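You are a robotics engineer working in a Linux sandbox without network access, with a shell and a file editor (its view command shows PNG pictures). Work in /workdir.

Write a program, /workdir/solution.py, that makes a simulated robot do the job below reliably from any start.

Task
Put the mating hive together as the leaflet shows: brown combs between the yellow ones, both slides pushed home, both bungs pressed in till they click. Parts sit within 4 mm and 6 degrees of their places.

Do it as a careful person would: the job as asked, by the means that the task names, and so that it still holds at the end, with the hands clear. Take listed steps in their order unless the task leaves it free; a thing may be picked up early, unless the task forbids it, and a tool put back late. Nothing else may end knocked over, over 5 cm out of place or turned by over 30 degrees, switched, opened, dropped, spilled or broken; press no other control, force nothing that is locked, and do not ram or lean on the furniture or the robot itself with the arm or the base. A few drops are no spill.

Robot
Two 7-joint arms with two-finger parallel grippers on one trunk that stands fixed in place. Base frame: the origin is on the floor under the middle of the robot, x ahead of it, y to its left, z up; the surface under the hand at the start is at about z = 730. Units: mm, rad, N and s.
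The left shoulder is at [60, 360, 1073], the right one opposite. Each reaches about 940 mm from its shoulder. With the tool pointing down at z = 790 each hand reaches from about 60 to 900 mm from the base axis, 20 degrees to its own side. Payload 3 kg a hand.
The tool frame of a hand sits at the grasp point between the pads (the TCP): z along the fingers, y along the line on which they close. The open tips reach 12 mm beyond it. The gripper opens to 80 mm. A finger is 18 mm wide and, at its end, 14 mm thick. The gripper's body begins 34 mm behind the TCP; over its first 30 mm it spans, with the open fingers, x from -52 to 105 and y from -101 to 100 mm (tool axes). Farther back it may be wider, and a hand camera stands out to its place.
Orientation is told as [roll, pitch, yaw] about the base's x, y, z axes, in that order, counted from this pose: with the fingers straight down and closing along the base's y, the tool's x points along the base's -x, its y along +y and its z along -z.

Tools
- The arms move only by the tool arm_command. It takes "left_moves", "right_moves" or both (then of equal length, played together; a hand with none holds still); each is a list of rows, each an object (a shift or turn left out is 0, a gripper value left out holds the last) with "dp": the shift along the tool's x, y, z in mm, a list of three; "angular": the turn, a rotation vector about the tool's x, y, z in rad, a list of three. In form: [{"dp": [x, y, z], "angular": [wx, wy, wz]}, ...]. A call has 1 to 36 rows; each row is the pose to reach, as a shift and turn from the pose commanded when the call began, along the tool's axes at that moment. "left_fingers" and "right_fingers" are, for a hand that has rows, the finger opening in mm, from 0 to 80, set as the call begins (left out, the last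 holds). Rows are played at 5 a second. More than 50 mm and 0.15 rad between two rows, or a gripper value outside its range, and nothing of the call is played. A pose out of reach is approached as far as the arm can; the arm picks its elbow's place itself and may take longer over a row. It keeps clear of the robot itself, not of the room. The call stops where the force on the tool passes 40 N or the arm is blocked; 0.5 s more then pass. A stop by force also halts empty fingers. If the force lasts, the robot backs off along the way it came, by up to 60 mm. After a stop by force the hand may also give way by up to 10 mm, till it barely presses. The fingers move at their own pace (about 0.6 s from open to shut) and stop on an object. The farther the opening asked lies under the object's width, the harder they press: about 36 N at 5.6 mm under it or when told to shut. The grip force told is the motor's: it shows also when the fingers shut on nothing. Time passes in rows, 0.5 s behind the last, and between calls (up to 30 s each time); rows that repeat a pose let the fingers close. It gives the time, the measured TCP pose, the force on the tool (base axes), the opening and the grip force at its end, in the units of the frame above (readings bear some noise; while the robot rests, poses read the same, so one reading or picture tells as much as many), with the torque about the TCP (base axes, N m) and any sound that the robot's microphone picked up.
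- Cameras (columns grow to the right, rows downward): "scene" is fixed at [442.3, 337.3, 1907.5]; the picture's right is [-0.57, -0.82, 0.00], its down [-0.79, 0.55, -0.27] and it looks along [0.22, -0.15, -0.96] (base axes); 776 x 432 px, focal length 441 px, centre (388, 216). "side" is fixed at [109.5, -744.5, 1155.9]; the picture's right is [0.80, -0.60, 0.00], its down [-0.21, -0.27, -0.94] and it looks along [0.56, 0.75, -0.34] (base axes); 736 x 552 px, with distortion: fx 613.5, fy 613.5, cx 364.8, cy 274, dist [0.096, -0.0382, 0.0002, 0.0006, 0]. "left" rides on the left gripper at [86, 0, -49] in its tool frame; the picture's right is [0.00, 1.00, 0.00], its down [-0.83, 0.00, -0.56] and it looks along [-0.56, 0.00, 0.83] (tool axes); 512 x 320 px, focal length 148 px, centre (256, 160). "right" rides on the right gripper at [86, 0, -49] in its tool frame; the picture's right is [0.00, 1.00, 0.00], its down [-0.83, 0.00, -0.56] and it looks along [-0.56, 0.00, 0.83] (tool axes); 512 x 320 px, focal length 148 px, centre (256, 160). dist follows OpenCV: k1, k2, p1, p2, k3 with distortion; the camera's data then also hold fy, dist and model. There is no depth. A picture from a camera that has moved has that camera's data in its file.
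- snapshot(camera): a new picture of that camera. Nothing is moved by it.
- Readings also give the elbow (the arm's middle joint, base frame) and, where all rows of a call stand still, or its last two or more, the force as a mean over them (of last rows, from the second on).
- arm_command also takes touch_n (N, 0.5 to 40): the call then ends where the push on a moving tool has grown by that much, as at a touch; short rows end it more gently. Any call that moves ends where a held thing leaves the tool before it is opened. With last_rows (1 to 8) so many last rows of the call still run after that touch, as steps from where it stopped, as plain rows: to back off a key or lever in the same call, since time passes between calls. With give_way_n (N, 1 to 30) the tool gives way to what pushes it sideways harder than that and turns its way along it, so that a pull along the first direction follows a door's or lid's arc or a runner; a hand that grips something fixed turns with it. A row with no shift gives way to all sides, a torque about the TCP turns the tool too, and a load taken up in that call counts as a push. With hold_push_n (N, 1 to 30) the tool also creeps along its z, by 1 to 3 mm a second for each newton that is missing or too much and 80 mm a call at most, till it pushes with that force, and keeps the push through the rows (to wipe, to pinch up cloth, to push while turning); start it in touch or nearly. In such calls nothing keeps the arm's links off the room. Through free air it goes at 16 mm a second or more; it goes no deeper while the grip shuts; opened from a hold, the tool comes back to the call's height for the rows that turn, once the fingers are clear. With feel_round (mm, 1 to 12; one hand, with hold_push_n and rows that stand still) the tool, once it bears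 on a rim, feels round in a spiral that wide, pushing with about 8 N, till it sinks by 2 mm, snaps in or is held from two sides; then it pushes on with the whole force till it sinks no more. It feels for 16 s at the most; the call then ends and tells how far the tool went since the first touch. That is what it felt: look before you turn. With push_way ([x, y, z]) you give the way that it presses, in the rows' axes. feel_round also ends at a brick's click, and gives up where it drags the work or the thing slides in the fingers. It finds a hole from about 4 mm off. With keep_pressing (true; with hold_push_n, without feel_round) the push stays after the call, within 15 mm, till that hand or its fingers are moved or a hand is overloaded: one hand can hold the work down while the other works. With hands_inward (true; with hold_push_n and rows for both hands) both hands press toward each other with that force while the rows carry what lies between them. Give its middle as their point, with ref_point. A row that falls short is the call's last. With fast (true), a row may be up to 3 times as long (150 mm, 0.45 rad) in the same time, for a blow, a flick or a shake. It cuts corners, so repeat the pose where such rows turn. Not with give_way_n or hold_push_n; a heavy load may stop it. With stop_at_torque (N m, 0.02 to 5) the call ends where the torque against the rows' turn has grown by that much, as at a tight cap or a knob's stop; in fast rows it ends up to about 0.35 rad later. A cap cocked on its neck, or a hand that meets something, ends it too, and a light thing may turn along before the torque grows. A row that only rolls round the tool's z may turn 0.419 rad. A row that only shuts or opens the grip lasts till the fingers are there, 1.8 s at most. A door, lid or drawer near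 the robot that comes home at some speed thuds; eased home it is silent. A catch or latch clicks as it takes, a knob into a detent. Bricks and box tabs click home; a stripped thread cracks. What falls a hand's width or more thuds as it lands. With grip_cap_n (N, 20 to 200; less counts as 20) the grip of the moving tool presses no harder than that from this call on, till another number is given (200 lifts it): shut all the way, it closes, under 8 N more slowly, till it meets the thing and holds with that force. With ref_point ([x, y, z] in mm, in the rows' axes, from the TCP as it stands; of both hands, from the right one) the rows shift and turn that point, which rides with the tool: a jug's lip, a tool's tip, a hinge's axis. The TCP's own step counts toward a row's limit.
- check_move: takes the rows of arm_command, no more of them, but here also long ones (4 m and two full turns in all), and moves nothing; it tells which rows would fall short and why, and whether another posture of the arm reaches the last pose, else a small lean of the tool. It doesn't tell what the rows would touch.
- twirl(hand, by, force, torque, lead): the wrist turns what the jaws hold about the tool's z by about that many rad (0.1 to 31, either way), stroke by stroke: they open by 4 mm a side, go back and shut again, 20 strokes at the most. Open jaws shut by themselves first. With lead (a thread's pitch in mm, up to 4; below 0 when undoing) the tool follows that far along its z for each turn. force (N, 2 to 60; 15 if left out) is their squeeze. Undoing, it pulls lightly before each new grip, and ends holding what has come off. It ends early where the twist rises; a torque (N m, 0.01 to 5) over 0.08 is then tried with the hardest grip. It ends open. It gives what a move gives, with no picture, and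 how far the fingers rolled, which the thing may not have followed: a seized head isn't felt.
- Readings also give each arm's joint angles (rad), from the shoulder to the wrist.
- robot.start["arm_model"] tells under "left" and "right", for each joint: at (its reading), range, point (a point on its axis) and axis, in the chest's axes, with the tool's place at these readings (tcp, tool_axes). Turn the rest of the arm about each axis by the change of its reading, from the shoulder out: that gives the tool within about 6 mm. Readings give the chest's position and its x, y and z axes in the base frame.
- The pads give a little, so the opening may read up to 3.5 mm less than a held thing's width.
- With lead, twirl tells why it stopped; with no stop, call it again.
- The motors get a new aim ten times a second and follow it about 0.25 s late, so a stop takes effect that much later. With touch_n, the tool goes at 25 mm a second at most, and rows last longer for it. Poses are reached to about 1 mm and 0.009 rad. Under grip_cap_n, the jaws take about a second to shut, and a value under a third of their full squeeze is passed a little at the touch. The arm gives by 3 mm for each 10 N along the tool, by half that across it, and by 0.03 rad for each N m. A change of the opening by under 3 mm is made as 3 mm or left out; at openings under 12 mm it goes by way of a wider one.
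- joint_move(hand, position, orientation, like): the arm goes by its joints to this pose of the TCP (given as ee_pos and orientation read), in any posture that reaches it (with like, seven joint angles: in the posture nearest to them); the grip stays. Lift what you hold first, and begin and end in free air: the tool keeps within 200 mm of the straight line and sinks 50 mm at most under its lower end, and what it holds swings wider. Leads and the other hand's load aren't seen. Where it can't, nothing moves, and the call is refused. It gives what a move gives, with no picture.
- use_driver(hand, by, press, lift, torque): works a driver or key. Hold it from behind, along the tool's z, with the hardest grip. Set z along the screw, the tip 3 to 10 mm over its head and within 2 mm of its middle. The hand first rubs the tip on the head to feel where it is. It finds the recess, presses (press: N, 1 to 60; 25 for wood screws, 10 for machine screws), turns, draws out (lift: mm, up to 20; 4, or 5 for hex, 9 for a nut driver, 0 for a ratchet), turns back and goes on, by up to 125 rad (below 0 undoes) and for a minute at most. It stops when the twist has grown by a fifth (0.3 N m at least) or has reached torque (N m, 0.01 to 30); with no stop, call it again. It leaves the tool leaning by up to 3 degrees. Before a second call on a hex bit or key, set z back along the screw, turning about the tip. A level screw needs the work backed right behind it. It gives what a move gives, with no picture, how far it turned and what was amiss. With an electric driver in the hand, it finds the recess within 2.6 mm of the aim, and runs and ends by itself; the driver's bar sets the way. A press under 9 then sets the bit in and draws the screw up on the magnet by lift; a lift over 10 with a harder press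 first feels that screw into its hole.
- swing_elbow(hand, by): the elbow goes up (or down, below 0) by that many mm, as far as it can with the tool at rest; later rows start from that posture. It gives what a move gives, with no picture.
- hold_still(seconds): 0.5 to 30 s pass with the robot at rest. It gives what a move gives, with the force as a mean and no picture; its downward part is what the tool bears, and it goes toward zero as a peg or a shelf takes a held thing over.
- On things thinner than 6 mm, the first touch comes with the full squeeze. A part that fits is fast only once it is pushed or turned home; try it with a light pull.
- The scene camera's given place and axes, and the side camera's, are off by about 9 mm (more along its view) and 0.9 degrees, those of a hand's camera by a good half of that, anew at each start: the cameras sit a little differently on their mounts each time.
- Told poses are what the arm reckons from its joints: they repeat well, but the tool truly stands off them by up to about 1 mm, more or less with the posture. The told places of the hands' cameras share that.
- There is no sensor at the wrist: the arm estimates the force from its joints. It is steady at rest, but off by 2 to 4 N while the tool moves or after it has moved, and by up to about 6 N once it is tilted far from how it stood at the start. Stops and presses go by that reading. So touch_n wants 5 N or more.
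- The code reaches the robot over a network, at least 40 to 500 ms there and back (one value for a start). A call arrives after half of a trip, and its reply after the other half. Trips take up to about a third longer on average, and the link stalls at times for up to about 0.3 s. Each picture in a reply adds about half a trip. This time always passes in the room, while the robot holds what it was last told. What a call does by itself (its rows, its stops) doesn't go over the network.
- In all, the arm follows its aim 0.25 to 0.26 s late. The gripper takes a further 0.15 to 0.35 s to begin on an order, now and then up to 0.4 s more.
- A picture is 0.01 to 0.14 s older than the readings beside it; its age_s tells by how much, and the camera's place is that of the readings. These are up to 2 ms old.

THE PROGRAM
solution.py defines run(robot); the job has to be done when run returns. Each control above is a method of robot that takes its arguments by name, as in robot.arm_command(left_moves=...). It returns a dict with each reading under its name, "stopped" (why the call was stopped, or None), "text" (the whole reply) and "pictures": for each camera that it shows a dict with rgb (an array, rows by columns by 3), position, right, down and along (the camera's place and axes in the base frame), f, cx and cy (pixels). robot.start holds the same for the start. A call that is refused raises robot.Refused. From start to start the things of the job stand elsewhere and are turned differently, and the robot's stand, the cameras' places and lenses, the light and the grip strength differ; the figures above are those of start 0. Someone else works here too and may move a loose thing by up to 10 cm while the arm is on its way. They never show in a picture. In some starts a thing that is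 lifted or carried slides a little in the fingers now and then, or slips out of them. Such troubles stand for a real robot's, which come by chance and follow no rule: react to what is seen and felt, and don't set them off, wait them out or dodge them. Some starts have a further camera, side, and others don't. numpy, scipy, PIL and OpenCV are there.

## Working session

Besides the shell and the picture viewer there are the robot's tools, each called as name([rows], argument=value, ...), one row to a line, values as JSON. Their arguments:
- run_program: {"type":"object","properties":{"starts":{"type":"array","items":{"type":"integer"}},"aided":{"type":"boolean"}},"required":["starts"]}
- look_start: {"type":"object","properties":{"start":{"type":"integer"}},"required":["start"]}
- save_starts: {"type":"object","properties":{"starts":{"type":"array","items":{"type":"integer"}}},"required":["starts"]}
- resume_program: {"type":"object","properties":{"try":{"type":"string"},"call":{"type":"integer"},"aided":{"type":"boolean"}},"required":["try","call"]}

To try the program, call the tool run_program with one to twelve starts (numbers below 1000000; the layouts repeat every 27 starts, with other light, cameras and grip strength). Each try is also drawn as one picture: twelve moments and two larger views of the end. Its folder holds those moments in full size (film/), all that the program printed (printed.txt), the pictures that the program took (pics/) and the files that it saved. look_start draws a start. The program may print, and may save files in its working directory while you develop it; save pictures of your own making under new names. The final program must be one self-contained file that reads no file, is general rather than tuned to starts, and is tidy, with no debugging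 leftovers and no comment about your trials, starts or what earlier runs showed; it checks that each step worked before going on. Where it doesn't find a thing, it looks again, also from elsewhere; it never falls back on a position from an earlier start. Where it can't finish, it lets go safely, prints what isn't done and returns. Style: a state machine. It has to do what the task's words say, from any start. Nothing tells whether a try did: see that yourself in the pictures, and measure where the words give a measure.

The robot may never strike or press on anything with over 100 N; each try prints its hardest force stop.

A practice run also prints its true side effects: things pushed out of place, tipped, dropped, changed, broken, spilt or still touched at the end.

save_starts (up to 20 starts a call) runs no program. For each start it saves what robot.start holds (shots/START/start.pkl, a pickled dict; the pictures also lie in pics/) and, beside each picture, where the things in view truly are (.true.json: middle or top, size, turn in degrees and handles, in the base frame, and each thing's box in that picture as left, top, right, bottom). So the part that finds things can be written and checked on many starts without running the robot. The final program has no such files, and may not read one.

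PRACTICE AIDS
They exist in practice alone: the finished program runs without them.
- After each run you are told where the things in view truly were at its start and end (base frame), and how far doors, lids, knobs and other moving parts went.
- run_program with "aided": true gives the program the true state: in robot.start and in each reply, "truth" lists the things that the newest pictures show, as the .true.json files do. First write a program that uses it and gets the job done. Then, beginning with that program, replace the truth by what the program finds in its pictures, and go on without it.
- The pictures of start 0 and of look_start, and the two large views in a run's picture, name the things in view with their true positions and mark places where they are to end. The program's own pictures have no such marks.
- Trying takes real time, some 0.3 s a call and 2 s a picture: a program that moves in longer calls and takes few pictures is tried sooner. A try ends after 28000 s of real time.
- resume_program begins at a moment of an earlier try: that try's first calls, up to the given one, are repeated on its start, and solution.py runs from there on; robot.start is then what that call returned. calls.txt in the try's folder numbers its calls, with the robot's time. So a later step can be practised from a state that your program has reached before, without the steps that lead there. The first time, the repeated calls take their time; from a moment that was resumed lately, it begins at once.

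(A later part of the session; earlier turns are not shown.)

View /workdir/v/a.png

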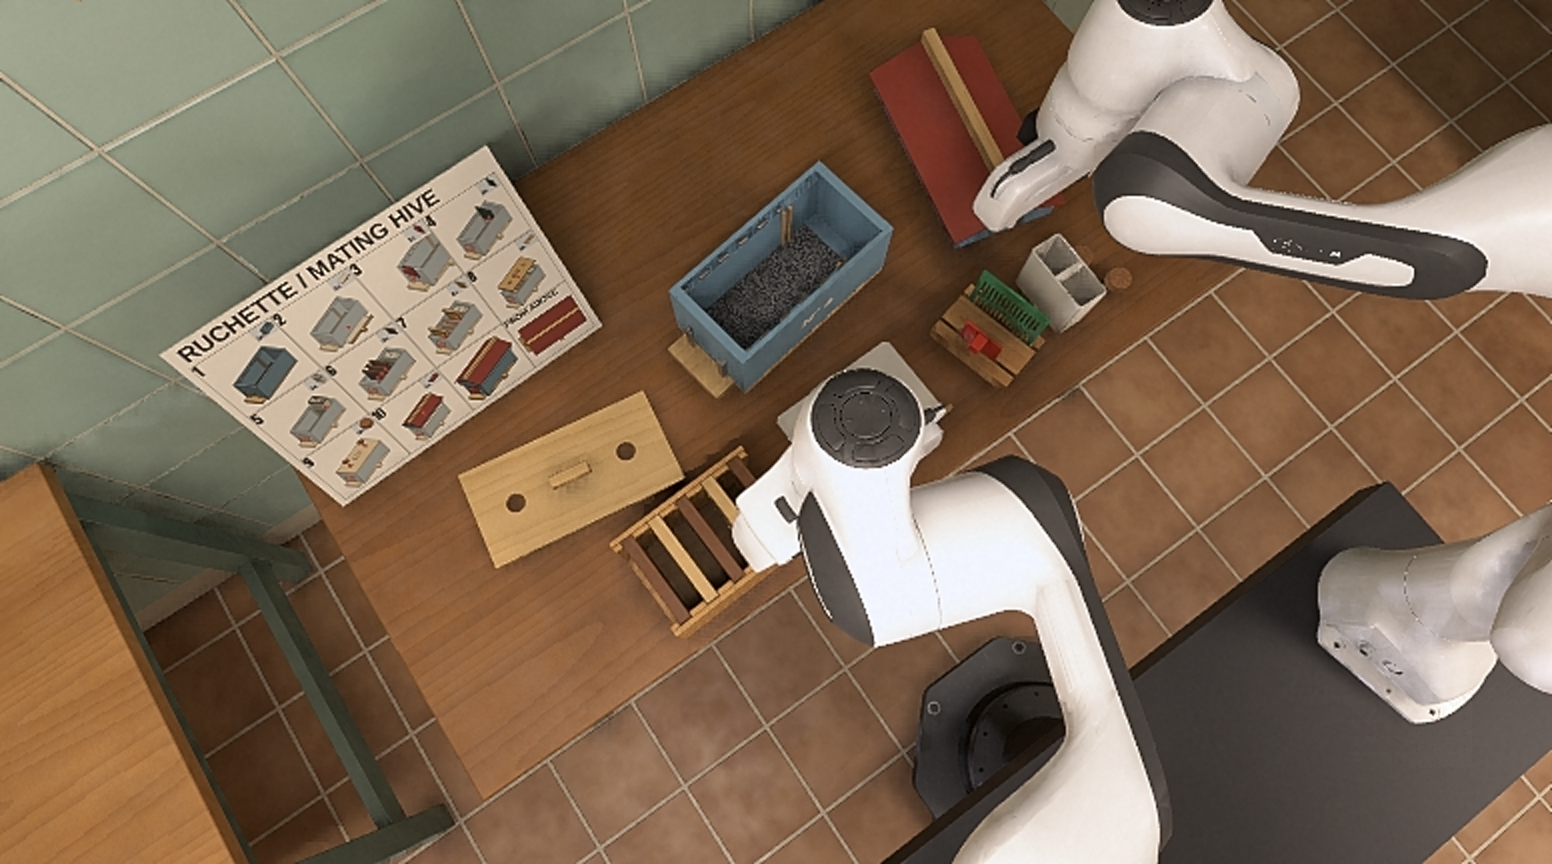

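View /workdir/v/b.png

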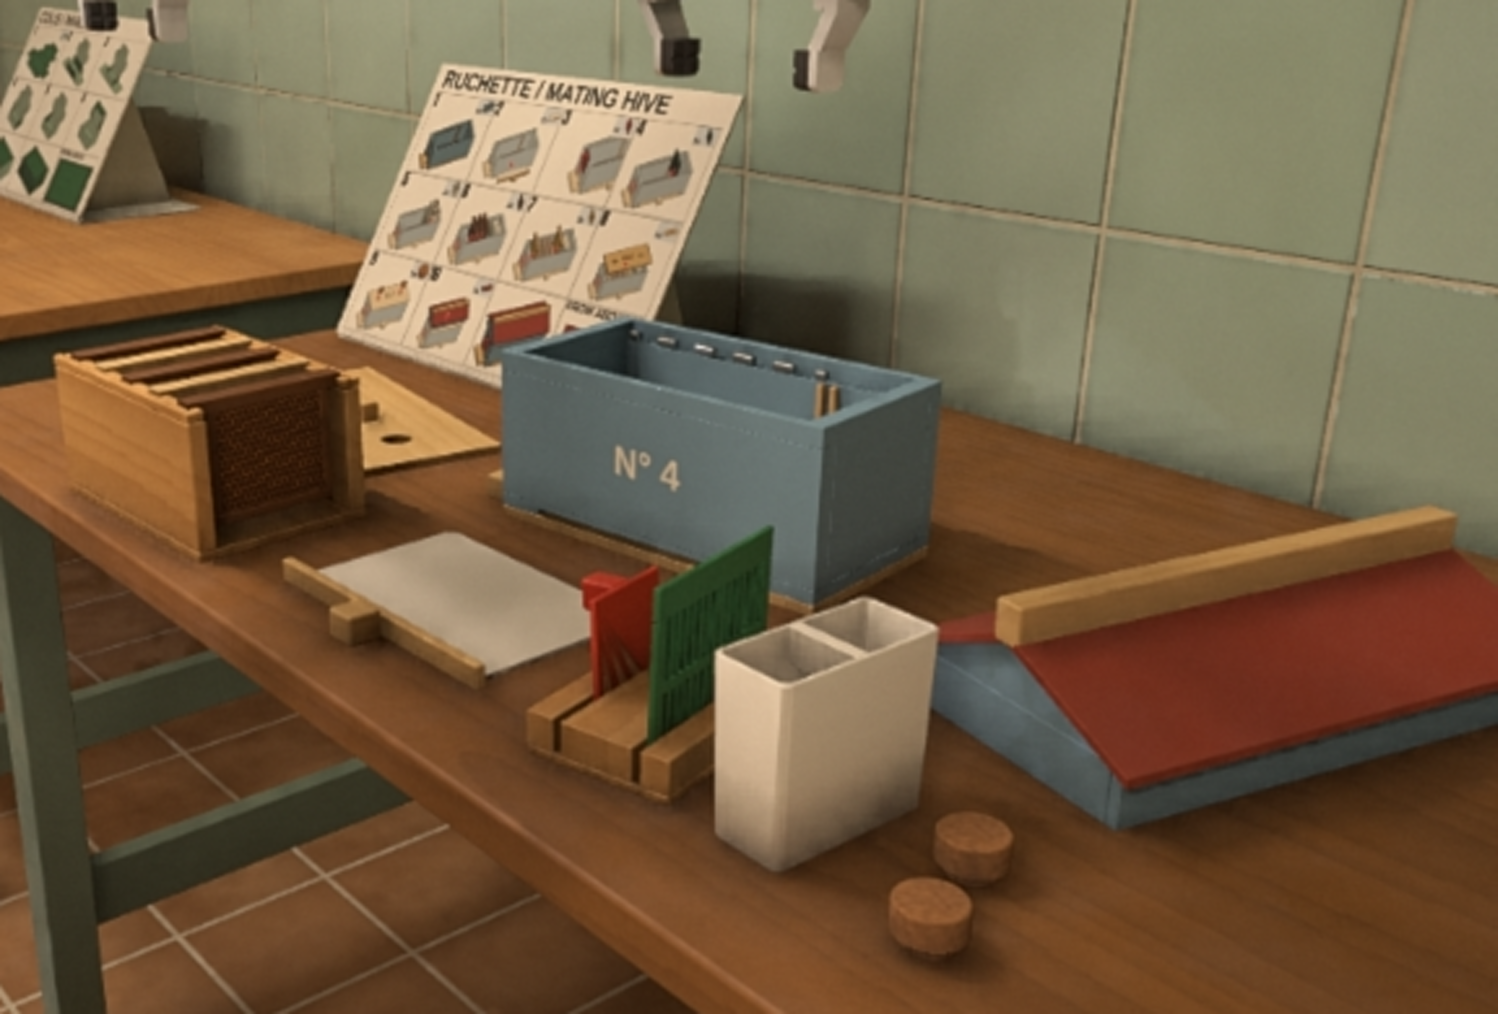

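```bash
cd /workdir && cat > tools/summ2.py <<'EOF'
import json,glob,pickle,sys
def load(s):
    T={}
    for f in sorted(glob.glob(f'shots/{s}/pics/*.true.json')):
        for t in json.load(open(f))['things']:
            T[(t['name'],tuple(t['centre']))]=t
    return list(T.values())
if __name__=='__main__':
  names=['hive body','floor slide','hive roof','crown board','frame rack','slotted block','entrance slide','queen grid','syrup feeder','cork bung']
  print('   '+'|'.join('%-15s'%n for n in names))
  for s in range(30):
    T=load(s); o=[]
    for n in names:
        o.append(' '.join('%3d,%4d,%4d%s'%(t['centre'][0],t['centre'][1],t['yaw'],'*%d'%t['tilt'] if t['tilt']>3 else '  ') for t in T if t['name']==n))
    print('%2d '%s+'|'.join(o), len(T), set(t['foot_top_z'][0] for t in T if t['name']=='hive body'))
  S={}
  for s in range(30):
    for t in load(s): S.setdefault(t['name'],set()).add(tuple(t['size']))
  print(S)
EOF
python3 tools/summ2.py; python3 -c "
import cv2,pickle,numpy as np
ims=[]
for k in range(1,13):
    s=pickle.load(open(f'shots/{k}/start.pkl','rb'))
    im=s['pictures']['scene']['rgb'][:,:,::-1].copy()
    im=cv2.resize(im,(660,368),interpolation=cv2.INTER_AREA)
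    cv2.putText(im,str(k),(5,25),0,0.9,(0,255,255),2)
    ims.append(im)
cv2.imwrite('v/a.png',np.vstack([np.hstack(ims[i:i+3]) for i in range(0,12,3)]))
"
```

```text
   hive body      |floor slide    |hive roof      |crown board    |frame rack     |slotted block  |entrance slide |queen grid     |syrup feeder   |cork bung      
 0 847,  42, -81  |630,  35, -88  |893,-335, -13  |795, 406, -99  |605, 302, -87  |632,-174, -76  |623,-138, -76  |639,-200, -76  |630,-287, -91  |594,-383, -19   652,-360, -16   16 {730.0}
 1 897, -13,-164  |629,  70, -86  |840,-311, 102  |835, 433, -92  |629, 317,-108  |631,-132, -79  |624, -95, -79  |636,-158, -79  |651,-257,-102  |608,-336, -30   677,-400,-118   16 {730.0}
 2 830,  67,  83  |625,  61,  90  |922,-360,-155  |816, 449,  84  |633, 336, -92  |642,-219, -93  |644,-182, -93  |641,-246, -93  |617,-323, -75  |606,-467, 104   692,-422,  18   16 {730.0}
 3 832,  29,  86  |646,  17, -84  |893,-363, 115  |818, 366, -91  |637, 298, -89  |599,-245, -93  |623,-206,  83*42|597,-272, -93  |669,-558,-104  |624,-335,  63   556,-365,  -7   16 {730.0}
 4 828,  88, -98  |634,  66, -87  |852,-343, -93  |840, 470, -94  |647, 386, -92  |626,-164, -98  |631,-127, -98  |622,-190, -98  |671,-263, -83  |574,-318,  35   682,-337,  -8   16 {730.0}
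 5 924,-158,  26  |637,-101, -81  |865,-484, -69  |799, 248, -92  |630, 174, -95  |609,-306,-105  |619,-269,-105  |603,-331,-105  |644,-429, -88  |593,-545, -61   667,-539, 155   16 {730.0}
 6 823,  14, -95  |639,  45, -86  |863,-359,-113  |788, 348, -91  |606, 327, -84  |631,-199, -73  |620,-163, -73  |639,-224, -73  |646,-310, -81  |658,-485, -32   582,-381,  66   16 {730.0}
 7 851,  99,  89  |635,  53, -96  |922,-296,-105  |823, 445,  65  |613, 291, -90  |635,-139, -75  |626,-103, -75  |642,-165, -75  |704,-432,  78  |591,-375,  -4   623,-239, 131   16 {730.0}
 8 847, -12, -98  |623, -95, -88  |863,-381, -75  |835, 414,  64  |614, 234, -98  |649,-286, -92  |650,-249, -92  |648,-313, -92  |629,-399, -91  |620,-491, -14   694,-504, -11   16 {730.0}
 9 797,-114, -91  |620,-109, -87  |905,-436, -90  |800, 263, -89  |624, 252, -79  |640,-327, -96  |643,-290, -96  |637,-354, -96  |597,-441,-104  |599,-559, -66   758,-546, -24   16 {730.0}
10 902,  12, 168  |625,  98, -85  |901,-316, -24  |834, 383,  92  |634, 354, -94  |629,-102,-103  |637, -65,-103  |623,-128,-103  |580,-228, -89  |592,-314,   9   655,-310,  36   16 {730.0}
11 849,  59, -79  |649,  51, -92  |930,-300,-169  |815, 386, -98  |619, 327,-101  |662,-188, -91  |652, -80,  88*87|661,-215, -91  |653,-299, -82  |628,-428,  15   715,-369, -21   16 {730.0}
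12 828, -85, -93  |629, -34, -78  |864,-445, -70  |820, 255, -84  |624, 255, -93  |641,-323,-102  |680,-240, 112*68|636,-349,-102  |583,-424, -86  |587,-500,  10   673,-496, -39   16 {730.0}
13 831,  77, -94  |623,  78, -95  |905,-295, -81  |839, 405, -95  |641, 390, -98  |655,-139, -83  |650,-102, -83  |658,-166, -83  |624,-265, -67  |619,-432,-111   688,-375, -39   16 {730.0}
14 830,  91,-104  |620, 101, -94  |951,-239, -24  |804, 439,-108  |605, 389, -88  |650,-200, -87  |618, -94,  55*68|651,-226, -87  |707,-458, -39  |585,-357,   7   719,-347,-144   16 {730.0}
15 809, -40, -95  |626, -19, -87  |843,-392, -88  |815, 286, -90  |652, 236, -90  |633,-243,-120  |652,-211,-120  |619,-266,-120  |642,-533,  90  |553,-461,  26   620,-449, -37   16 {730.0}
16 808,  29, -89  |611,   1, -92  |916,-346, 130  |809, 401, 101  |612, 268, -90  |650,-204,-107  |661,-168,-107  |642,-229,-107  |587,-341, -92  |680,-320, -20   697,-401,-124   16 {730.0}
17 856,  -7,  92  |630,   0, -90  |955,-298,   4  |838, 395, -96  |618, 239, -91  |609,-226, -90  |741,-200,-124*68|609,-252, -90  |623,-313, -92  |654,-479,  10   733,-331,  34   16 {730.0}
18 813,  20, -91  |612,  26, -90  |943,-355,  22  |819, 379, -86  |624, 339, -87  |678,-236, -81  |632,-141, -88*90|682,-262, -81  |601,-336, -96  |597,-419, 163   686,-447, -12   16 {730.0}
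19 818,  22, -89  |618,  12, -75  |949,-300, -23  |834, 363, -79  |626, 295, -78  |652,-199, -87  |650,-161, -87  |653,-225, -87  |694,-345, -98  |590,-317,  -6   725,-470,   7   16 {730.0}
20 835,   6, -74  |616,  13, -91  |947,-361,  73  |793, 378, -90  |608, 309, -97  |718,-241,-103  |727,-204,-103  |712,-267,-103  |645,-458, 144  |569,-357, 161   757,-394,  28   16 {730.0}
21 863,  23, -88  |632,  38, -90  |924,-347, 127  |799, 355, -92  |630, 266, -88  |664,-239, -98  |673,-158, 113*90|661,-265, -98  |671,-510,  81  |685,-353, 178   670,-432,  22   16 {730.0}
22 828,  25, -86  |627,  56, -81  |899,-330,-116  |817, 373, -66  |603, 323, -94  |660,-240,-102  |672,-151, -89*68|655,-266,-102  |613,-502, 115  |565,-365,-137   632,-362, -23   16 {730.0}
23 826, 109, -89  |616,  59, -90  |956,-289,  81  |830, 432,  87  |633, 375, -73  |738,-161,-124  |599, -81,  24*90|723,-183,-124  |638,-292, -93  |610,-361, 177   772,-370,   5   16 {730.0}
24 850,  46, -93  |649, -21,-103  |928,-286,-178  |827, 362, -89  |597, 274, -90  |682,-241, -73  |672,-205, -73  |690,-266, -73  |728,-492,  55  |615,-420, -20   712,-341, -31   16 {730.0}
25 845,  23, -82  |607,  35, -89  |936,-387,-157  |844, 435, -97  |628, 338,-108  |653,-223, -82  |648,-186, -82  |657,-249, -82  |603,-329, -78  |621,-461,   3   701,-429, -66   16 {730.0}
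26 879, -15,-101  |678, -37, -93  |965,-400, 157  |847, 332,-104  |649, 197, -92  |680,-231, -86  |678,-194, -86  |682,-258, -86  |652,-362, -78  |749,-380, -23   727,-464,-137   16 {730.0}
27 847,  42, -81  |630,  35, -88  |893,-335, -13  |795, 406, -99  |605, 302, -87  |632,-174, -76  |623,-138, -76  |639,-200, -76  |630,-287, -91  |594,-383, -19   652,-360, -16   16 {730.0}
28 897, -13,-164  |629,  70, -86  |840,-311, 102  |835, 433, -92  |629, 317,-108  |631,-132, -79  |624, -95, -79  |636,-158, -79  |651,-257,-102  |608,-336, -30   677,-400,-118   16 {730.0}
29 830,  67,  83  |625,  61,  90  |922,-360,-155  |816, 449,  84  |633, 336, -92  |642,-219, -93  |644,-182, -93  |641,-246, -93  |617,-323, -75  |606,-467, 104   692,-422,  18   16 {730.0}
{'hive body': {(308.0, 138.0, 125.0)}, 'floor slide': {(212.0, 159.0, 20.0)}, 'entrance slide': {(26.0, 60.0, 74.0)}, 'queen grid': {(4.0, 108.0, 104.0)}, 'syrup feeder': {(48.0, 104.0, 98.0)}, 'foundation frame': {(16.0, 122.0, 92.0)}, 'comb frame': {(16.0, 122.0, 92.0)}, 'crown board': {(272.0, 138.0, 26.0)}, 'hive roof': {(304.0, 176.0, 90.0)}, 'cork bung': {(34.0, 34.0, 23.0)}, 'slotted block': {(90.0, 130.0, 26.0)}, 'frame rack': {(200.0, 138.0, 107.0)}}
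```

View /workdir/v/a.png

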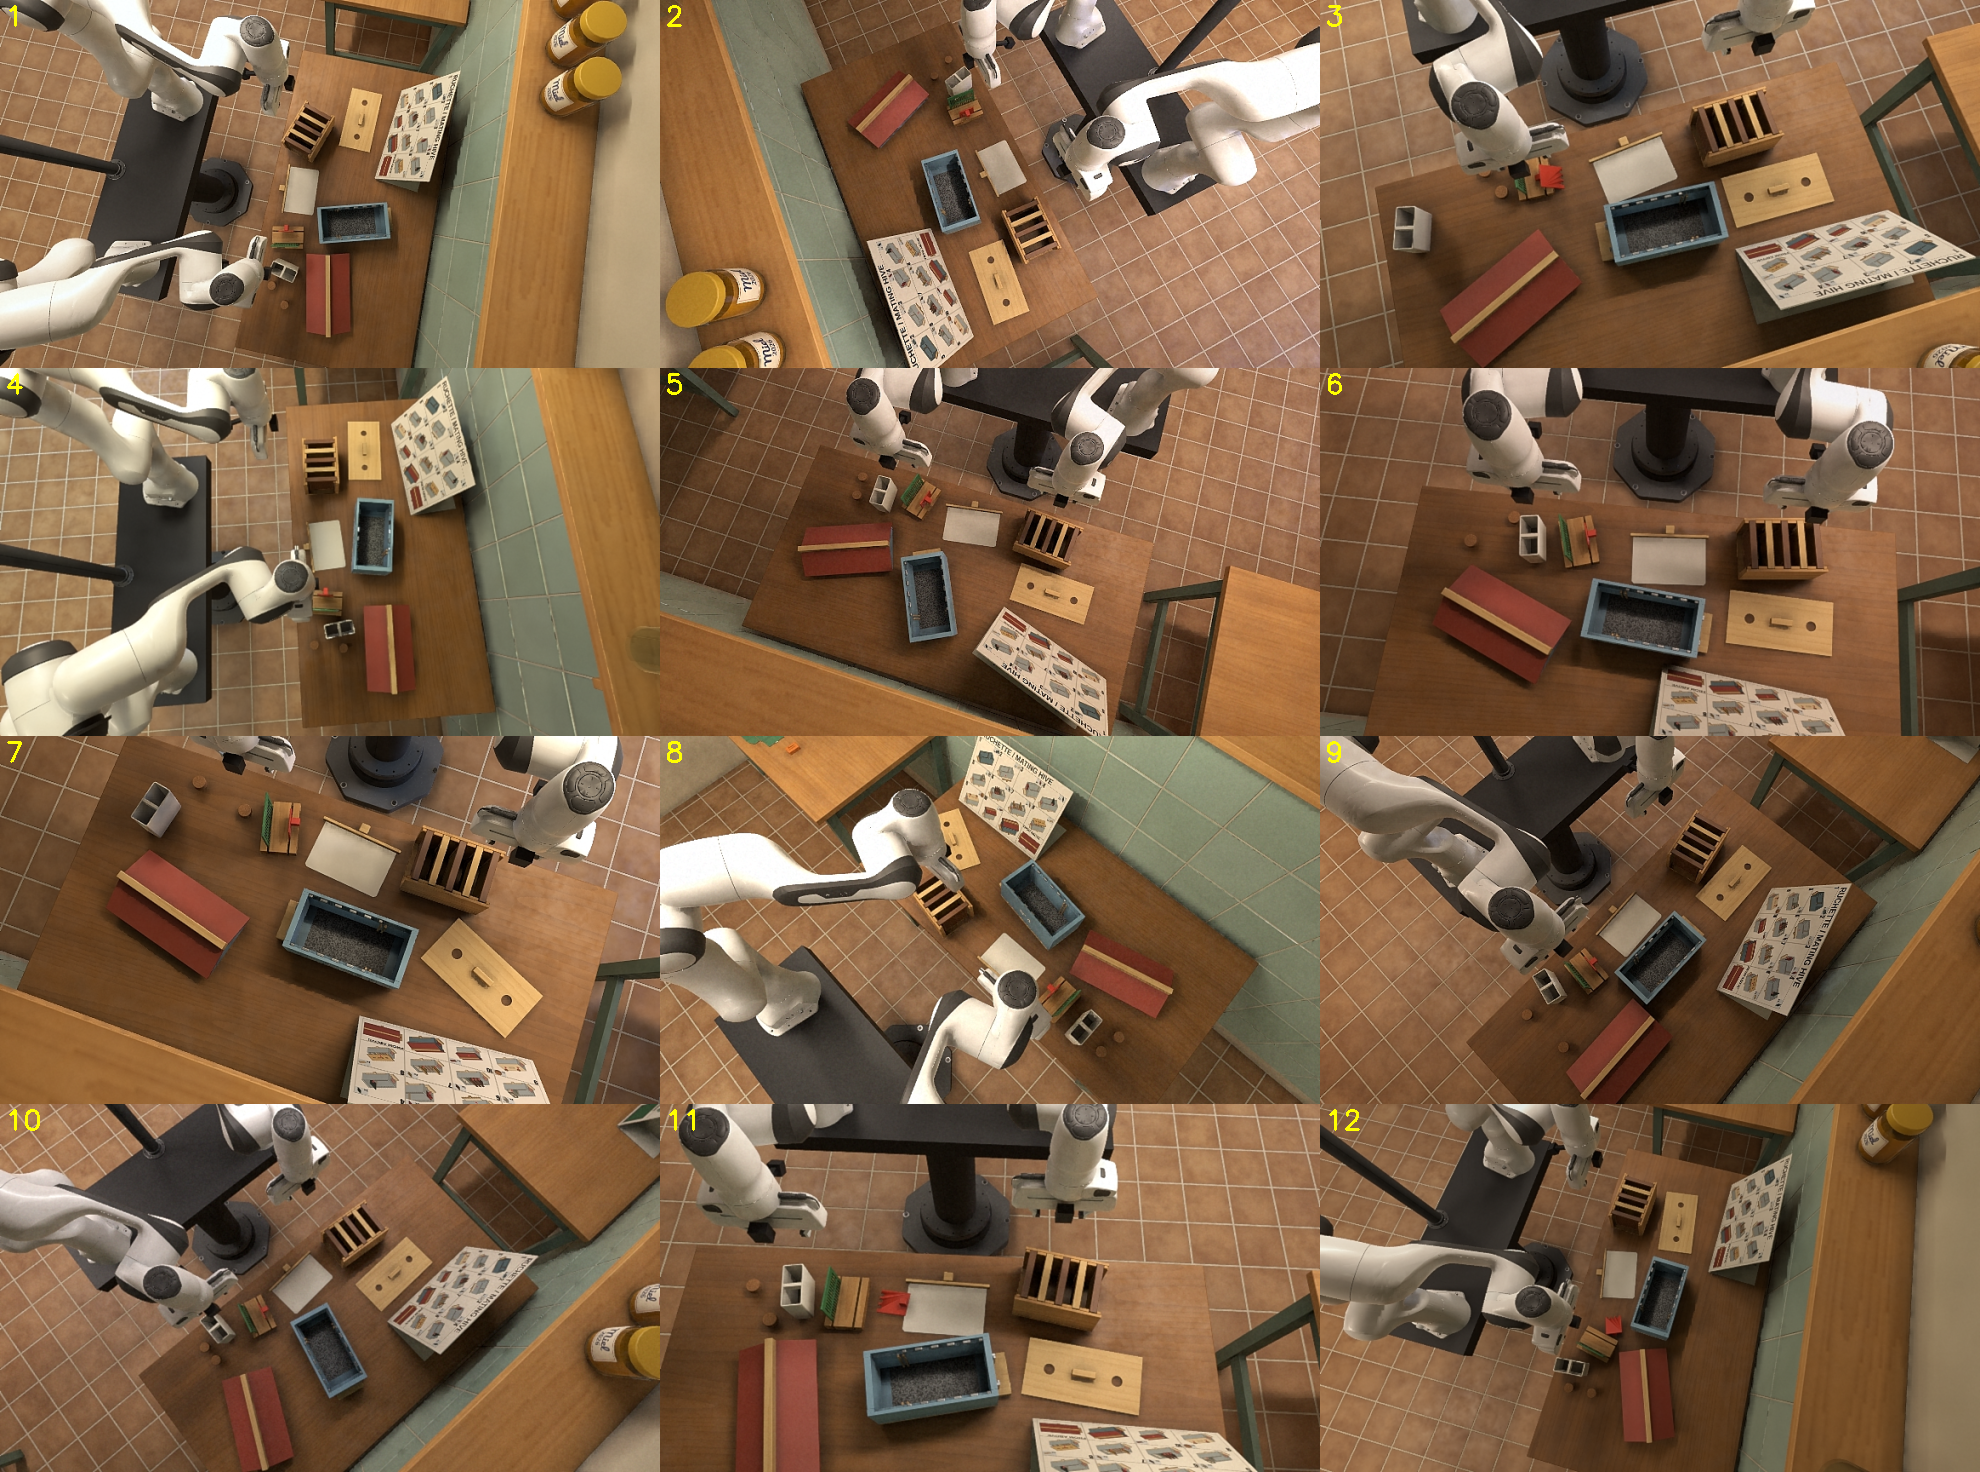

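```bash
cd /workdir && python3 -c "
import cv2,pickle,numpy as np
ims=[]
for k in range(13,28):
    s=pickle.load(open(f'shots/{k}/start.pkl','rb'))
    im=s['pictures']['scene']['rgb'][:,:,::-1].copy()
    im=cv2.resize(im,(620,345),interpolation=cv2.INTER_AREA)
    cv2.putText(im,str(k),(5,25),0,0.9,(0,255,255),2)
    ims.append(im)
cv2.imwrite('v/a.png',np.vstack([np.hstack(ims[i:i+3]) for i in range(0,15,3)]))
for k in range(30):
    s=pickle.load(open(f'shots/{k}/start.pkl','rb'))
    p=s['pictures']['side']; print(k,p['position'],p['along'],p['f'],p['rgb'].shape, s['pictures']['scene']['rgb'].shape)
"
```

```text
0 [ 109.5 -744.5 1155.9] [ 0.5643  0.7507 -0.3435] 613.5 (552, 736, 3) (432, 776, 3)
1 [ 112.8  810.9 1220.7] [ 0.6507 -0.6676 -0.3617] 545.0 (552, 736, 3) (432, 776, 3)
2 [ 199.7 -802.7 1179.1] [ 0.4978  0.7717 -0.3958] 621.9 (552, 736, 3) (432, 776, 3)
3 [ 276.9 1268.2 1445.5] [ 0.3423 -0.8391 -0.4228] 728.2 (552, 736, 3) (432, 776, 3)
4 [ -44.3  716.1 1344.2] [ 0.6966 -0.5384 -0.4742] 561.3 (552, 736, 3) (432, 776, 3)
5 [ 377.4  845.6 1276.1] [ 0.4202 -0.8151 -0.3988] 548.7 (552, 736, 3) (432, 776, 3)
6 [ 182.6  780.6 1287.4] [ 0.5399 -0.6992 -0.4686] 611.5 (552, 736, 3) (432, 776, 3)
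7 [ 495.6 -262.8 1906.5] [ 0.142   0.2987 -0.9437] 440.2 (552, 736, 3) (432, 776, 3)
8 [  -20.4 -1200.9  1269.4] [ 0.495   0.8147 -0.3021] 728.2 (552, 736, 3) (432, 776, 3)
9 [ 197.5  688.2 1320.8] [ 0.5108 -0.7147 -0.4779] 617.0 (552, 736, 3) (432, 776, 3)
10 [ 439.4  984.1 1313.4] [ 0.3416 -0.8193 -0.4605] 601.4 (552, 736, 3) (432, 776, 3)
11 [  68.9  845.  1145.1] [ 0.6991 -0.6606 -0.2738] 521.0 (552, 736, 3) (432, 776, 3)
12 [ 605.2  878.5 1360.5] [ 0.1256 -0.8448 -0.5201] 565.5 (552, 736, 3) (432, 776, 3)
13 [  64.   719.6 1326.5] [ 0.6599 -0.5749 -0.4837] 580.8 (552, 736, 3) (432, 776, 3)
14 [ 319.3  944.5 1229.4] [ 0.4585 -0.7999 -0.3871] 593.3 (552, 736, 3) (432, 776, 3)
15 [ 281.4  824.9 1212.3] [ 0.4881 -0.8044 -0.3387] 577.8 (552, 736, 3) (432, 776, 3)
16 [ 631.5 1280.  1471.5] [ 0.0601 -0.8699 -0.4895] 728.2 (552, 736, 3) (432, 776, 3)
17 [  26.2 -706.5 1172.1] [ 0.6305  0.6905 -0.3546] 628.6 (552, 736, 3) (432, 776, 3)
18 [  46.3  598.9 1337. ] [ 0.6865 -0.5361 -0.4911] 560.0 (552, 736, 3) (432, 776, 3)
19 [ 284.5  834.9 1264.9] [ 0.4876 -0.766  -0.4189] 597.2 (552, 736, 3) (432, 776, 3)
20 [ 667.7  957.4 1334.6] [ 0.0397 -0.847  -0.5301] 546.7 (552, 736, 3) (432, 776, 3)
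21 [ 146.8 1217.9 1169. ] [ 0.479  -0.8522 -0.2107] 728.2 (552, 736, 3) (432, 776, 3)
22 [ 312.7  917.7 1224.9] [ 0.4529 -0.8136 -0.3646] 626.9 (552, 736, 3) (432, 776, 3)
23 [ 130.   820.1 1262.5] [ 0.6324 -0.6601 -0.4055] 631.7 (552, 736, 3) (432, 776, 3)
24 [ 415.7 1061.5 1189.9] [ 0.3681 -0.8726 -0.3211] 548.4 (552, 736, 3) (432, 776, 3)
25 [-228.4 1356.7 1633. ] [ 0.5551 -0.7153 -0.4244] 728.2 (552, 736, 3) (432, 776, 3)
26 [ 521.6  859.1 1335.9] [ 0.2789 -0.8114 -0.5137] 566.7 (552, 736, 3) (432, 776, 3)
27 [ 278.8 -858.7 1080.1] [ 0.4306  0.8678 -0.248 ] 661.9 (552, 736, 3) (432, 776, 3)
28 [  80.7 -727.4 1096.6] [ 0.6376  0.7299 -0.2463] 594.4 (552, 736, 3) (432, 776, 3)
29 [ -69.5 1039.3 1451.6] [ 0.5961 -0.6816 -0.4243] 728.2 (552, 736, 3) (432, 776, 3)
```

View /workdir/v/a.png

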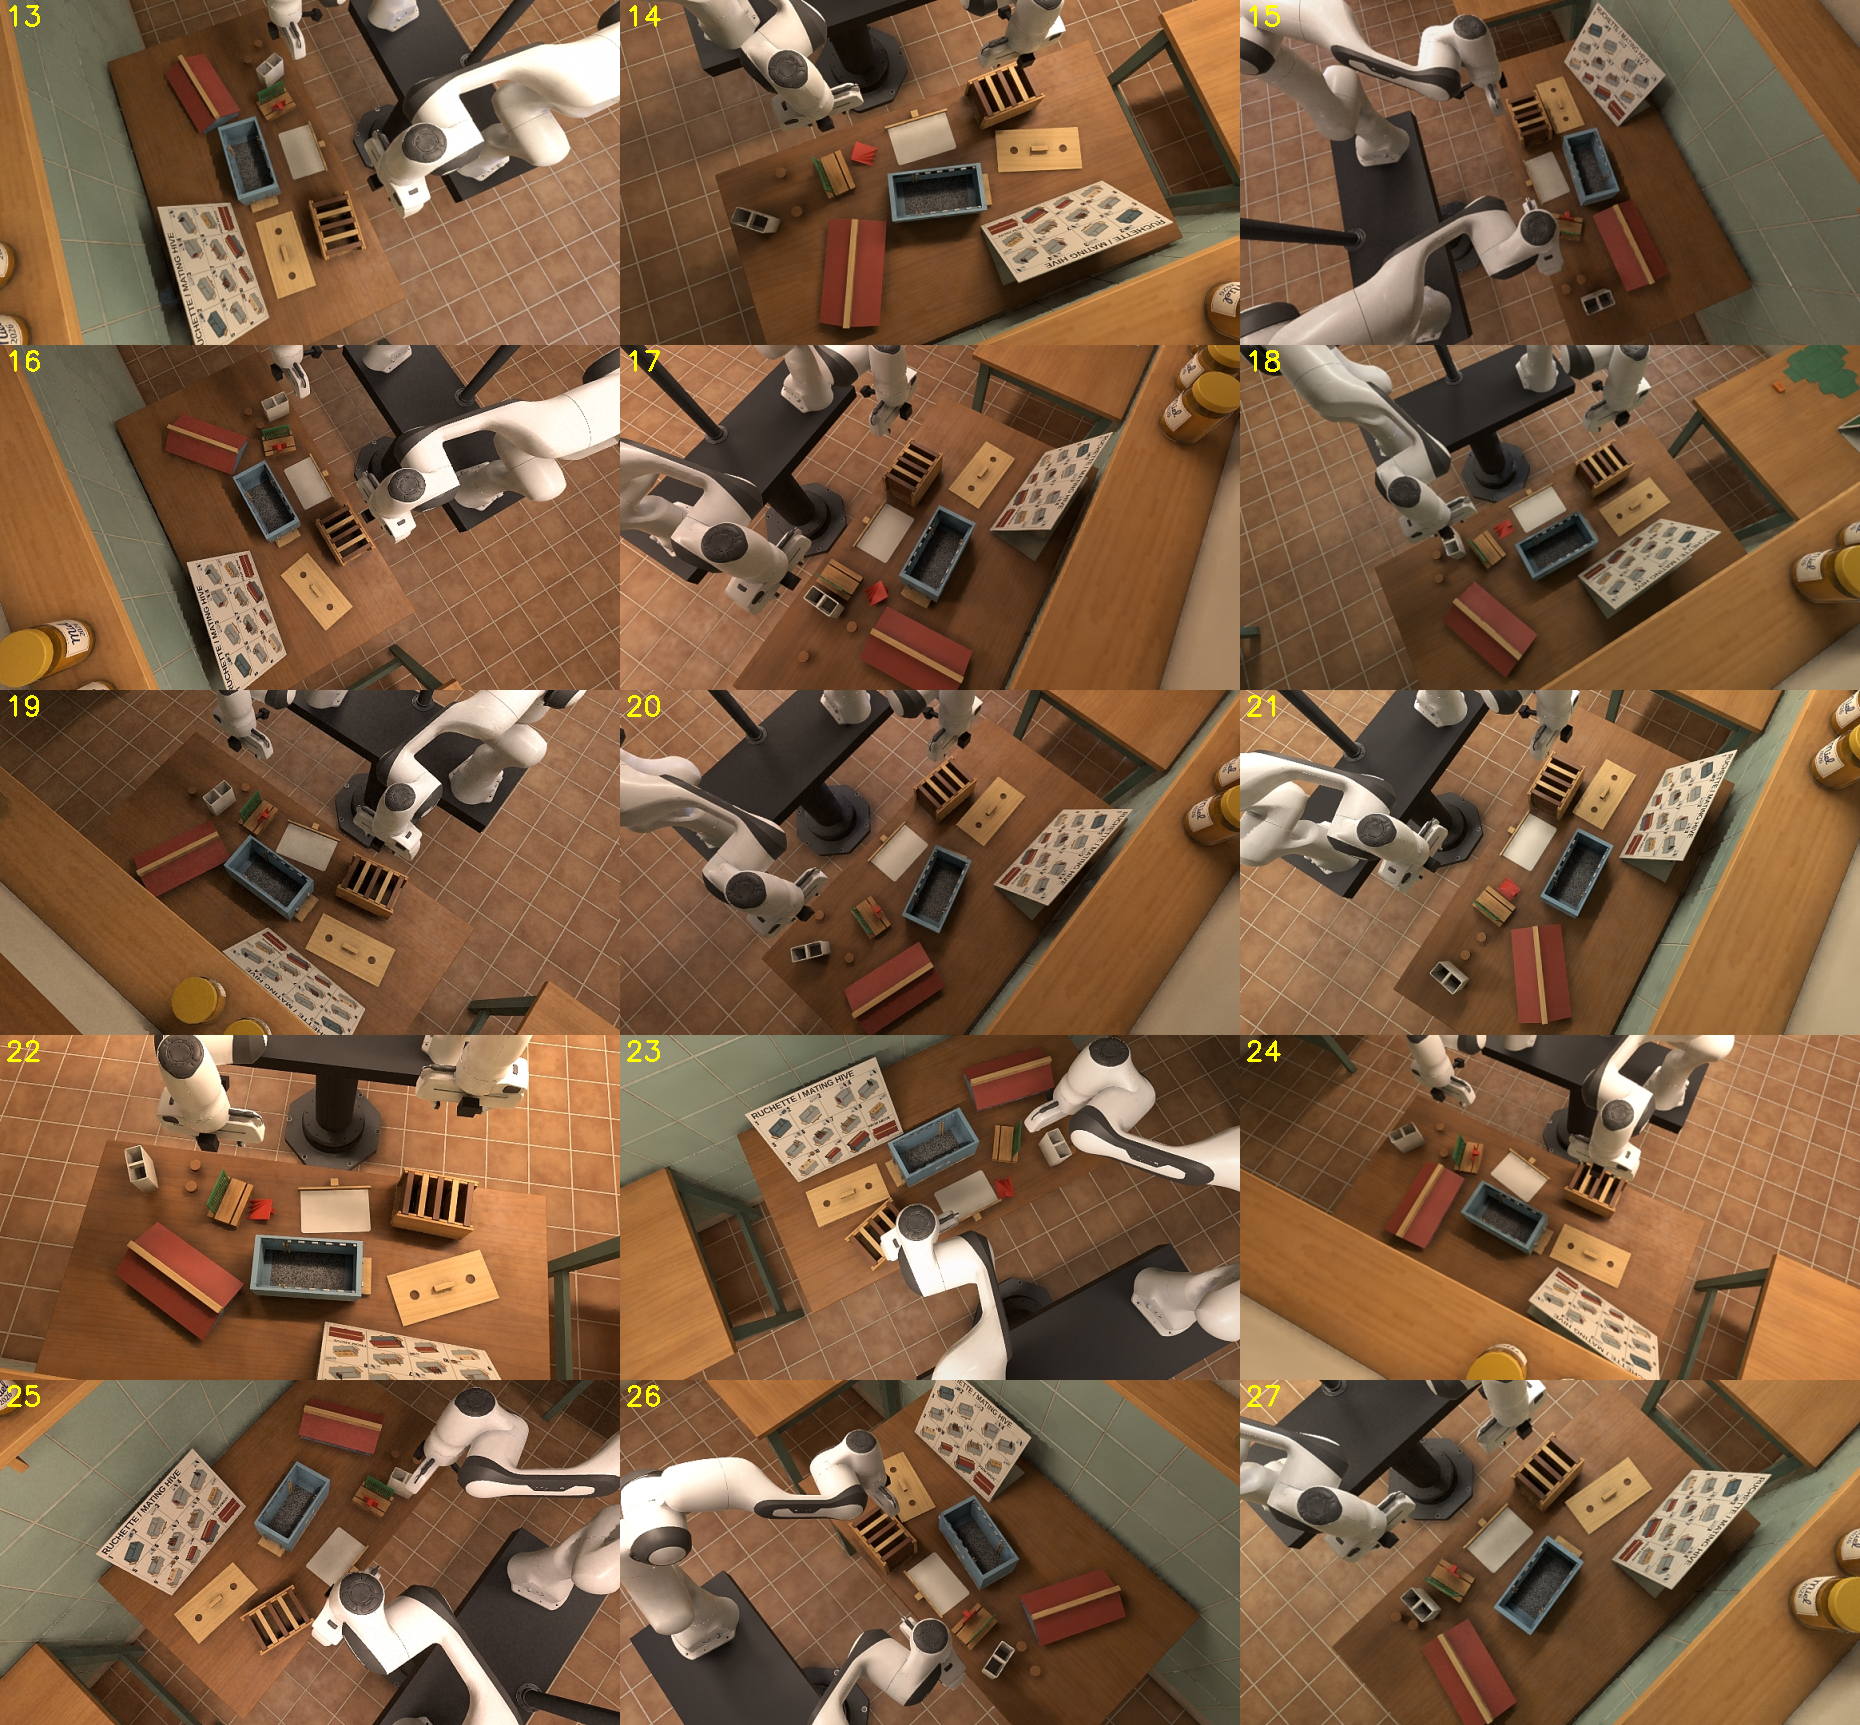

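```bash
cd /workdir && mkdir -p dev && cat > dev/base0.py <<'EOF'
import numpy as np, pickle, time
from scipy.spatial.transform import Rotation as Rot
R0=np.diag([-1.,1,-1])
def pose(p,R):
    T=np.eye(4);T[:3,:3]=R;T[:3,3]=p;return T
def rot(ax,deg): return Rot.from_euler(ax,deg,degrees=True).as_matrix()
def toolR(yaw=0,tilt=0,roll=0):
    return rot('z',yaw)@rot('y',-tilt)@rot('x',roll)@R0
CAM=pose([86,0,-49],np.array([[0,1,0],[-.829,0,-.559],[-.559,0,.829]]).T)
class Bot:
    def __init__(s,robot):
        s.r=robot;s.last=robot.start;s.cmd={h:s.meas(h) for h in('left','right')};s.log=[]
    def meas(s,h):
        return pose(s.last[h+'_ee_pos'],Rot.from_euler('xyz',s.last[h+'_orientation']).as_matrix()@R0)
    def rows(s,h,Ts,step=40,ang=.12):
        A=s.cmd[h];out=[];P=A
        for T in Ts:
            rv=Rot.from_matrix(P[:3,:3].T@T[:3,:3]).as_rotvec()
            n=int(max(1,np.ceil(np.linalg.norm(T[:3,3]-P[:3,3])/step),np.ceil(np.linalg.norm(rv)/ang)))
            for i in range(1,n+1):
                out.append(pose(P[:3,3]+(T[:3,3]-P[:3,3])*i/n,P[:3,:3]@Rot.from_rotvec(rv*i/n).as_matrix()))
            P=T
        return out
    def move(s,h,*Ts,step=40,fingers=None,hold=0,**kw):
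        L=s.rows(h,Ts,step);L+= [L[-1]]*hold
        while L:
            c,L=L[:36],L[36:]
            Ai=np.linalg.inv(s.cmd[h])
            rows=[{'dp':(Ai@T)[:3,3].tolist(),'angular':Rot.from_matrix((Ai@T)[:3,:3]).as_rotvec().tolist()} for T in c]
            a={h+'_moves':rows}
            if fingers is not None:a[h+'_fingers']=fingers
            s.last=s.r.arm_command(**a,**kw)
            s.cmd[h]=c[-1]
            M=s.meas(h)
            err=M[:3,3]-c[-1][:3,3]
            print('%6.1f'%s.last['clock'],h,'to',c[-1][:3,3].round(1),'err',err.round(1),'ang',Rot.from_matrix(M[:3,:3]@c[-1][:3,:3].T).as_rotvec().round(3),'F',s.last[h+'_wrist_force'],'op',s.last[h+'_opening'],s.last['stopped'],list(s.last.get('pictures',{})))
            if s.last['stopped'] or np.linalg.norm(err)>4:
                s.cmd[h]=M;break
        return s.last
    def snap(s,c,tag=''):
        r=s.r.snapshot(camera=c);s.log.append((tag,c,r));return r
    def look(s,h,cam_pos,target,up=(0,0,1),tag=''):
        z=np.array(target,float)-cam_pos;z/=np.linalg.norm(z)
        y=np.array(up,float);y=y-z*(y@z);y/=np.linalg.norm(y)
        T=pose(cam_pos,np.array([np.cross(y,z),y,z]).T)@np.linalg.inv(CAM)
        T[:3,:3]=Rot.from_matrix(T[:3,:3]).as_matrix()
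        s.move(h,T);return s.snap(h,tag)
    def save(s): pickle.dump(s.log,open('log.pkl','wb'))
EOF
cat > dev/e1.py <<'EOF'
def run(robot):
    b=Bot(robot)
    r=b.move('left',pose([600,330,1050],toolR(0,20)))
    print(r['text']); print([k for k in r])
    r=b.snap('left'); print(r['text']); print([k for k in r])
    for y in (520,420,330):
        b.move('left',pose([880,y,1000],toolR(10,60))); b.snap('left')
    for y in (330,420,520):
        b.move('left',pose([900,y,930],toolR(10,70))); b.snap('left')
    b.snap('scene');b.snap('side')
    b.save()
EOF
cat dev/base0.py dev/e1.py > solution.py
python3 - <<'EOF'
import pickle,numpy as np
s=pickle.load(open('/workdir/shots/0/start.pkl','rb'))['pictures']
def ray(p,u,v):
    d=p['right']*(u-p['cx'])/p['f']+p['down']*(v-p['cy'])/p['f']+p['along'];return p['position'],d/np.linalg.norm(d)
def tri(*rs):
    A=sum(np.eye(3)-np.outer(d,d) for o,d in rs);b=sum((np.eye(3)-np.outer(d,d))@o for o,d in rs);return np.linalg.solve(A,b)
sd=lambda u,v:ray(s['side'],u/2.6+160,v/2.6+80)
sc=lambda u,v:ray(s['scene'],u/2,v/2)
print(tri(sc(160,355),sd(442,64)),tri(sc(487,146),sd(742,93)),tri(sc(345,503),sd(338,333)))
def onz(r,z):o,d=r;return o+d*(z-o[2])/d[2]
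print(onz(sc(601,325),732),'table',onz(sc(480,798),730),onz(sc(1240,268),730),onz(sc(530,168),730))
EOF
```

```text
[1083.27439101  691.85637792 1019.17418071] [1110.72139959  276.35813694 1019.74783171] [942.77592403 683.47301435 751.93578203]
[987.66307896 263.41866241 732.        ] table [536.38953299 719.87713188 730.        ] [ 530.57036204 -551.74914293  730.        ] [1267.81496754  216.70900097  730.        ]
```

```bash
cd /workdir && cat > dev/e1.py <<'EOF'
def run(robot):
    b=Bot(robot)
    r=b.move('left',pose([600,330,1050],toolR(0,20)))
    print(r['text']); print([k for k in r])
    r=b.snap('left'); print(r['text']); print([k for k in r])
    for y in (600,480,360):
        b.move('left',pose([955,y,1040],toolR(0,60))); b.snap('left')
    for y in (360,480,600):
        b.move('left',pose([955,y,940],toolR(0,55))); b.snap('left')
    for y in (600,480,360):
        b.move('left',pose([925,y,870],toolR(0,45))); b.snap('left')
    b.move('left',pose([700,330,1050],toolR(0,20)))
    b.snap('scene');b.snap('side')
    b.save()
EOF
cat dev/base0.py dev/e1.py > solution.py
```

```text
(no output)
```

run_program(starts=[0])

```text
start 0: the program ran to its end; ended at 25 s after 23 calls; force stops 0; side effects: none; picture: runs/003_start0/film.png
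truly, at the start (base frame, mm): hive body middle [847.0, 42.0, 792.0], turned -81.0 degrees; floor slide middle [630.0, 35.0, 740.0], turned -88.0 degrees; entrance slide middle [623.0, -138.0, 772.0], turned -76.0 degrees; queen grid middle [639.0, -200.0, 788.0], turned -76.0 degrees; syrup feeder middle [630.0, -287.0, 779.0], turned -91.0 degrees; foundation frame middle [607.0, 262.0, 794.0], turned -87.0 degrees; comb frame middle [601.0, 382.0, 794.0], turned -87.0 degrees; comb frame middle [605.0, 302.0, 794.0], turned -87.0 degrees; comb frame middle [609.0, 222.0, 794.0], turned -87.0 degrees; foundation frame middle [603.0, 342.0, 794.0], turned -87.0 degrees; crown board middle [795.0, 406.0, 743.0], turned -99.0 degrees; hive roof middle [893.0, -335.0, 775.0], turned -13.0 degrees; cork bung middle [594.0, -383.0, 741.0], turned -19.0 degrees; cork bung middle [652.0, -360.0, 741.0], turned -16.0 degrees; slotted block middle [632.0, -174.0, 743.0], turned -76.0 degrees; frame rack middle [605.0, 302.0, 783.0], turned -87.0 degrees
truly, at the end (base frame, mm): hive body middle [847.0, 42.0, 792.0], turned -81.0 degrees; floor slide middle [630.0, 35.0, 740.0], turned -88.0 degrees; entrance slide middle [623.0, -138.0, 772.0], turned -76.0 degrees; queen grid middle [639.0, -200.0, 788.0], turned -76.0 degrees; syrup feeder middle [630.0, -287.0, 779.0], turned -91.0 degrees; foundation frame middle [607.0, 262.0, 794.0], turned -87.0 degrees; comb frame middle [601.0, 382.0, 794.0], turned -87.0 degrees; comb frame middle [605.0, 302.0, 794.0], turned -87.0 degrees; comb frame middle [609.0, 222.0, 794.0], turned -87.0 degrees; foundation frame middle [603.0, 342.0, 794.0], turned -87.0 degrees; crown board middle [795.0, 406.0, 743.0], turned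 -99.0 degrees; hive roof middle [893.0, -335.0, 775.0], turned -13.0 degrees; cork bung middle [594.0, -383.0, 741.0], turned -19.0 degrees; cork bung middle [652.0, -360.0, 741.0], turned -16.0 degrees; frame rack middle [605.0, 302.0, 783.0], turned -87.0 degrees; slotted block middle [632.0, -174.0, 743.0], turned -76.0 degrees
1.5 left to [ 600.  330. 1050.] err [-0.9 -0.1  0.7] ang [ 0.    -0.002  0.002] F [0.6, -1.1, 0.8] op 80.1 None []
clock: 1.5
left_ee_pos: [599.1, 329.9, 1050.7]
left_orientation: [0.0, -0.351, 0.002]
left_wrist_force: [0.6, -1.1, 0.8]
left_torque: [0.04, 0.07, 0.06]
left_opening: 80.1
left_gripper_force: 0.1
left_joint angles: [0.124, -0.136, -0.066, 2.402, -0.056, 0.527, 0.101]
left_elbow: [99.2, 361.0, 1396.7]
right_ee_pos: [665.6, -180.2, 1082.4]
right_orientation: [0.002, -0.002, 0.002]
right_wrist_force: [0.7, -0.1, 0.3]
right_torque: [0.02, 0.1, -0.05]
right_opening: 80.1
right_gripper_force: 0.1
right_joint angles: [0.22, 0.248, 0.077, 1.714, -0.019, 1.18, 0.3]
right_elbow: [212.2, -320.1, 1359.1]
left joints allow a turn about the tool's z of: [3.84, -1.92]
chest position: [-0.3, -0.3, 1072.9]
chest axes: [[1.0, 0.0, 0.0003], [0.0, 1.0, 0.0001], [-0.0003, -0.0001, 1.0]]
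['stopped', 'text', 'clock', 'left_ee_pos', 'left_orientation', 'left_wrist_force', 'left_torque', 'left_opening', 'left_gripper_force', 'left_joint angles', 'left_elbow', 'right_ee_pos', 'right_orientation', 'right_wrist_force', 'right_torque', 'right_opening', 'right_gripper_force', 'right_joint angles', 'right_elbow', "left joints allow a turn about the tool's z of", 'chest position', 'chest axes', 'pictures']
taken
['stopped', 'text', 'taken', 'pictures']
   5.2 left to [ 955.  600. 1040.] err [-0.6  0.   1.2] ang [ 0.001  0.001 -0.005] F [3.1, -1.7, 1.0] op 80.1 None []
   7.3 left to [ 955.  480. 1040.] err [ 0.5 -0.4  0.4] ang [ 0.001 -0.002 -0.003] F [1.6, -1.0, 2.3] op 80.1 None []
   9.2 left to [ 955.  360. 1040.] err [0.2 1.  0.2] ang [ 0.001 -0.002 -0.   ] F [2.5, 0.3, 1.3] op 80.1 None []
  11.2 left to [955. 360. 940.] err [0.2 0.4 1.5] ang [ 0.001 -0.006 -0.   ] F [1.6, 0.2, 2.5] op 80.1 None []
  13.1 left to [955. 480. 940.] err [ 0.  -0.3  0.9] ang [-0.    -0.002 -0.005] F [3.0, 0.0, 0.5] op 80.1 None []
  15.1 left to [955. 600. 940.] err [-0.2 -0.5  0.9] ang [-0.    -0.002 -0.003] F [3.0, 0.3, 0.8] op 80.1 None []
  16.8 left to [925. 600. 870.] err [0.1 0.2 0.7] ang [-0.001 -0.008 -0.001] F [2.4, 0.7, 1.1] op 80.1 None []
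  18.7 left to [925. 480. 870.] err [ 0.   0.8 -0.1] ang [ 0.001 -0.004  0.001] F [2.6, -0.3, 1.1] op 80.1 None []
  20.6 left to [925. 360. 870.] err [0.5 1.4 0.6] ang [ 0.001 -0.004  0.001] F [1.4, -0.2, 1.8] op 80.1 None []
  24.3 left to [ 700.  330. 1050.] err [ 0.  -1.1 -0.6] ang [-0.002 -0.002  0.001] F [0.5, 0.3, 0.0] op 80.1 None []
```

```bash
cd /workdir && ls -R runs/003_start0 | head -70 | tr '\n' ' '; cat runs/003_start0/calls.txt | cut -c1-200 | head -5; python3 -c "
import cv2,pickle,numpy as np
L=pickle.load(open('runs/003_start0/log.pkl','rb'))
ims=[cv2.resize(r['pictures'][c]['rgb'][::-1,::-1,::-1][40:,60:-60],None,fx=1.6,fy=1.6,interpolation=cv2.INTER_CUBIC) for t,c,r in L[1:10]]
ims=ims[:3]+ims[3:6][::-1]+ims[6:]
cv2.imwrite('v/a.png',np.vstack([np.hstack(ims[i:i+3]) for i in range(0,9,3)]))
"
```

```text
runs/003_start0: calls.txt film film.png log.pkl pics printed.txt solution.py  runs/003_start0/film: 00_0s.png 01_5s.png 02_5s.png 03_11s.png 04_11s.png 05_17s.png 06_17s.png 07_24s.png 08_24s.png 09_25s.png 10_25s.png 11_25s.png  runs/003_start0/pics: 000_left.json 000_left.png 000_right.json 000_right.png 000_scene.json 000_scene.png 000_side.json 000_side.png 002_left.json 002_left.png 005_left.json 005_left.png 007_left.json 007_left.png 009_left.json 009_left.png 012_left.json 012_left.png 014_left.json 014_left.png 016_left.json 016_left.png 019_left.json 019_left.png 021_left.json 021_left.png 023_left.json 023_left.png 026_scene.json 026_scene.png 027_side.json 027_side.png 1 1.5 s arm_command
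2 1.8 s snapshot
3 5.2 s arm_command
4 5.6 s snapshot
5 7.3 s arm_command
```

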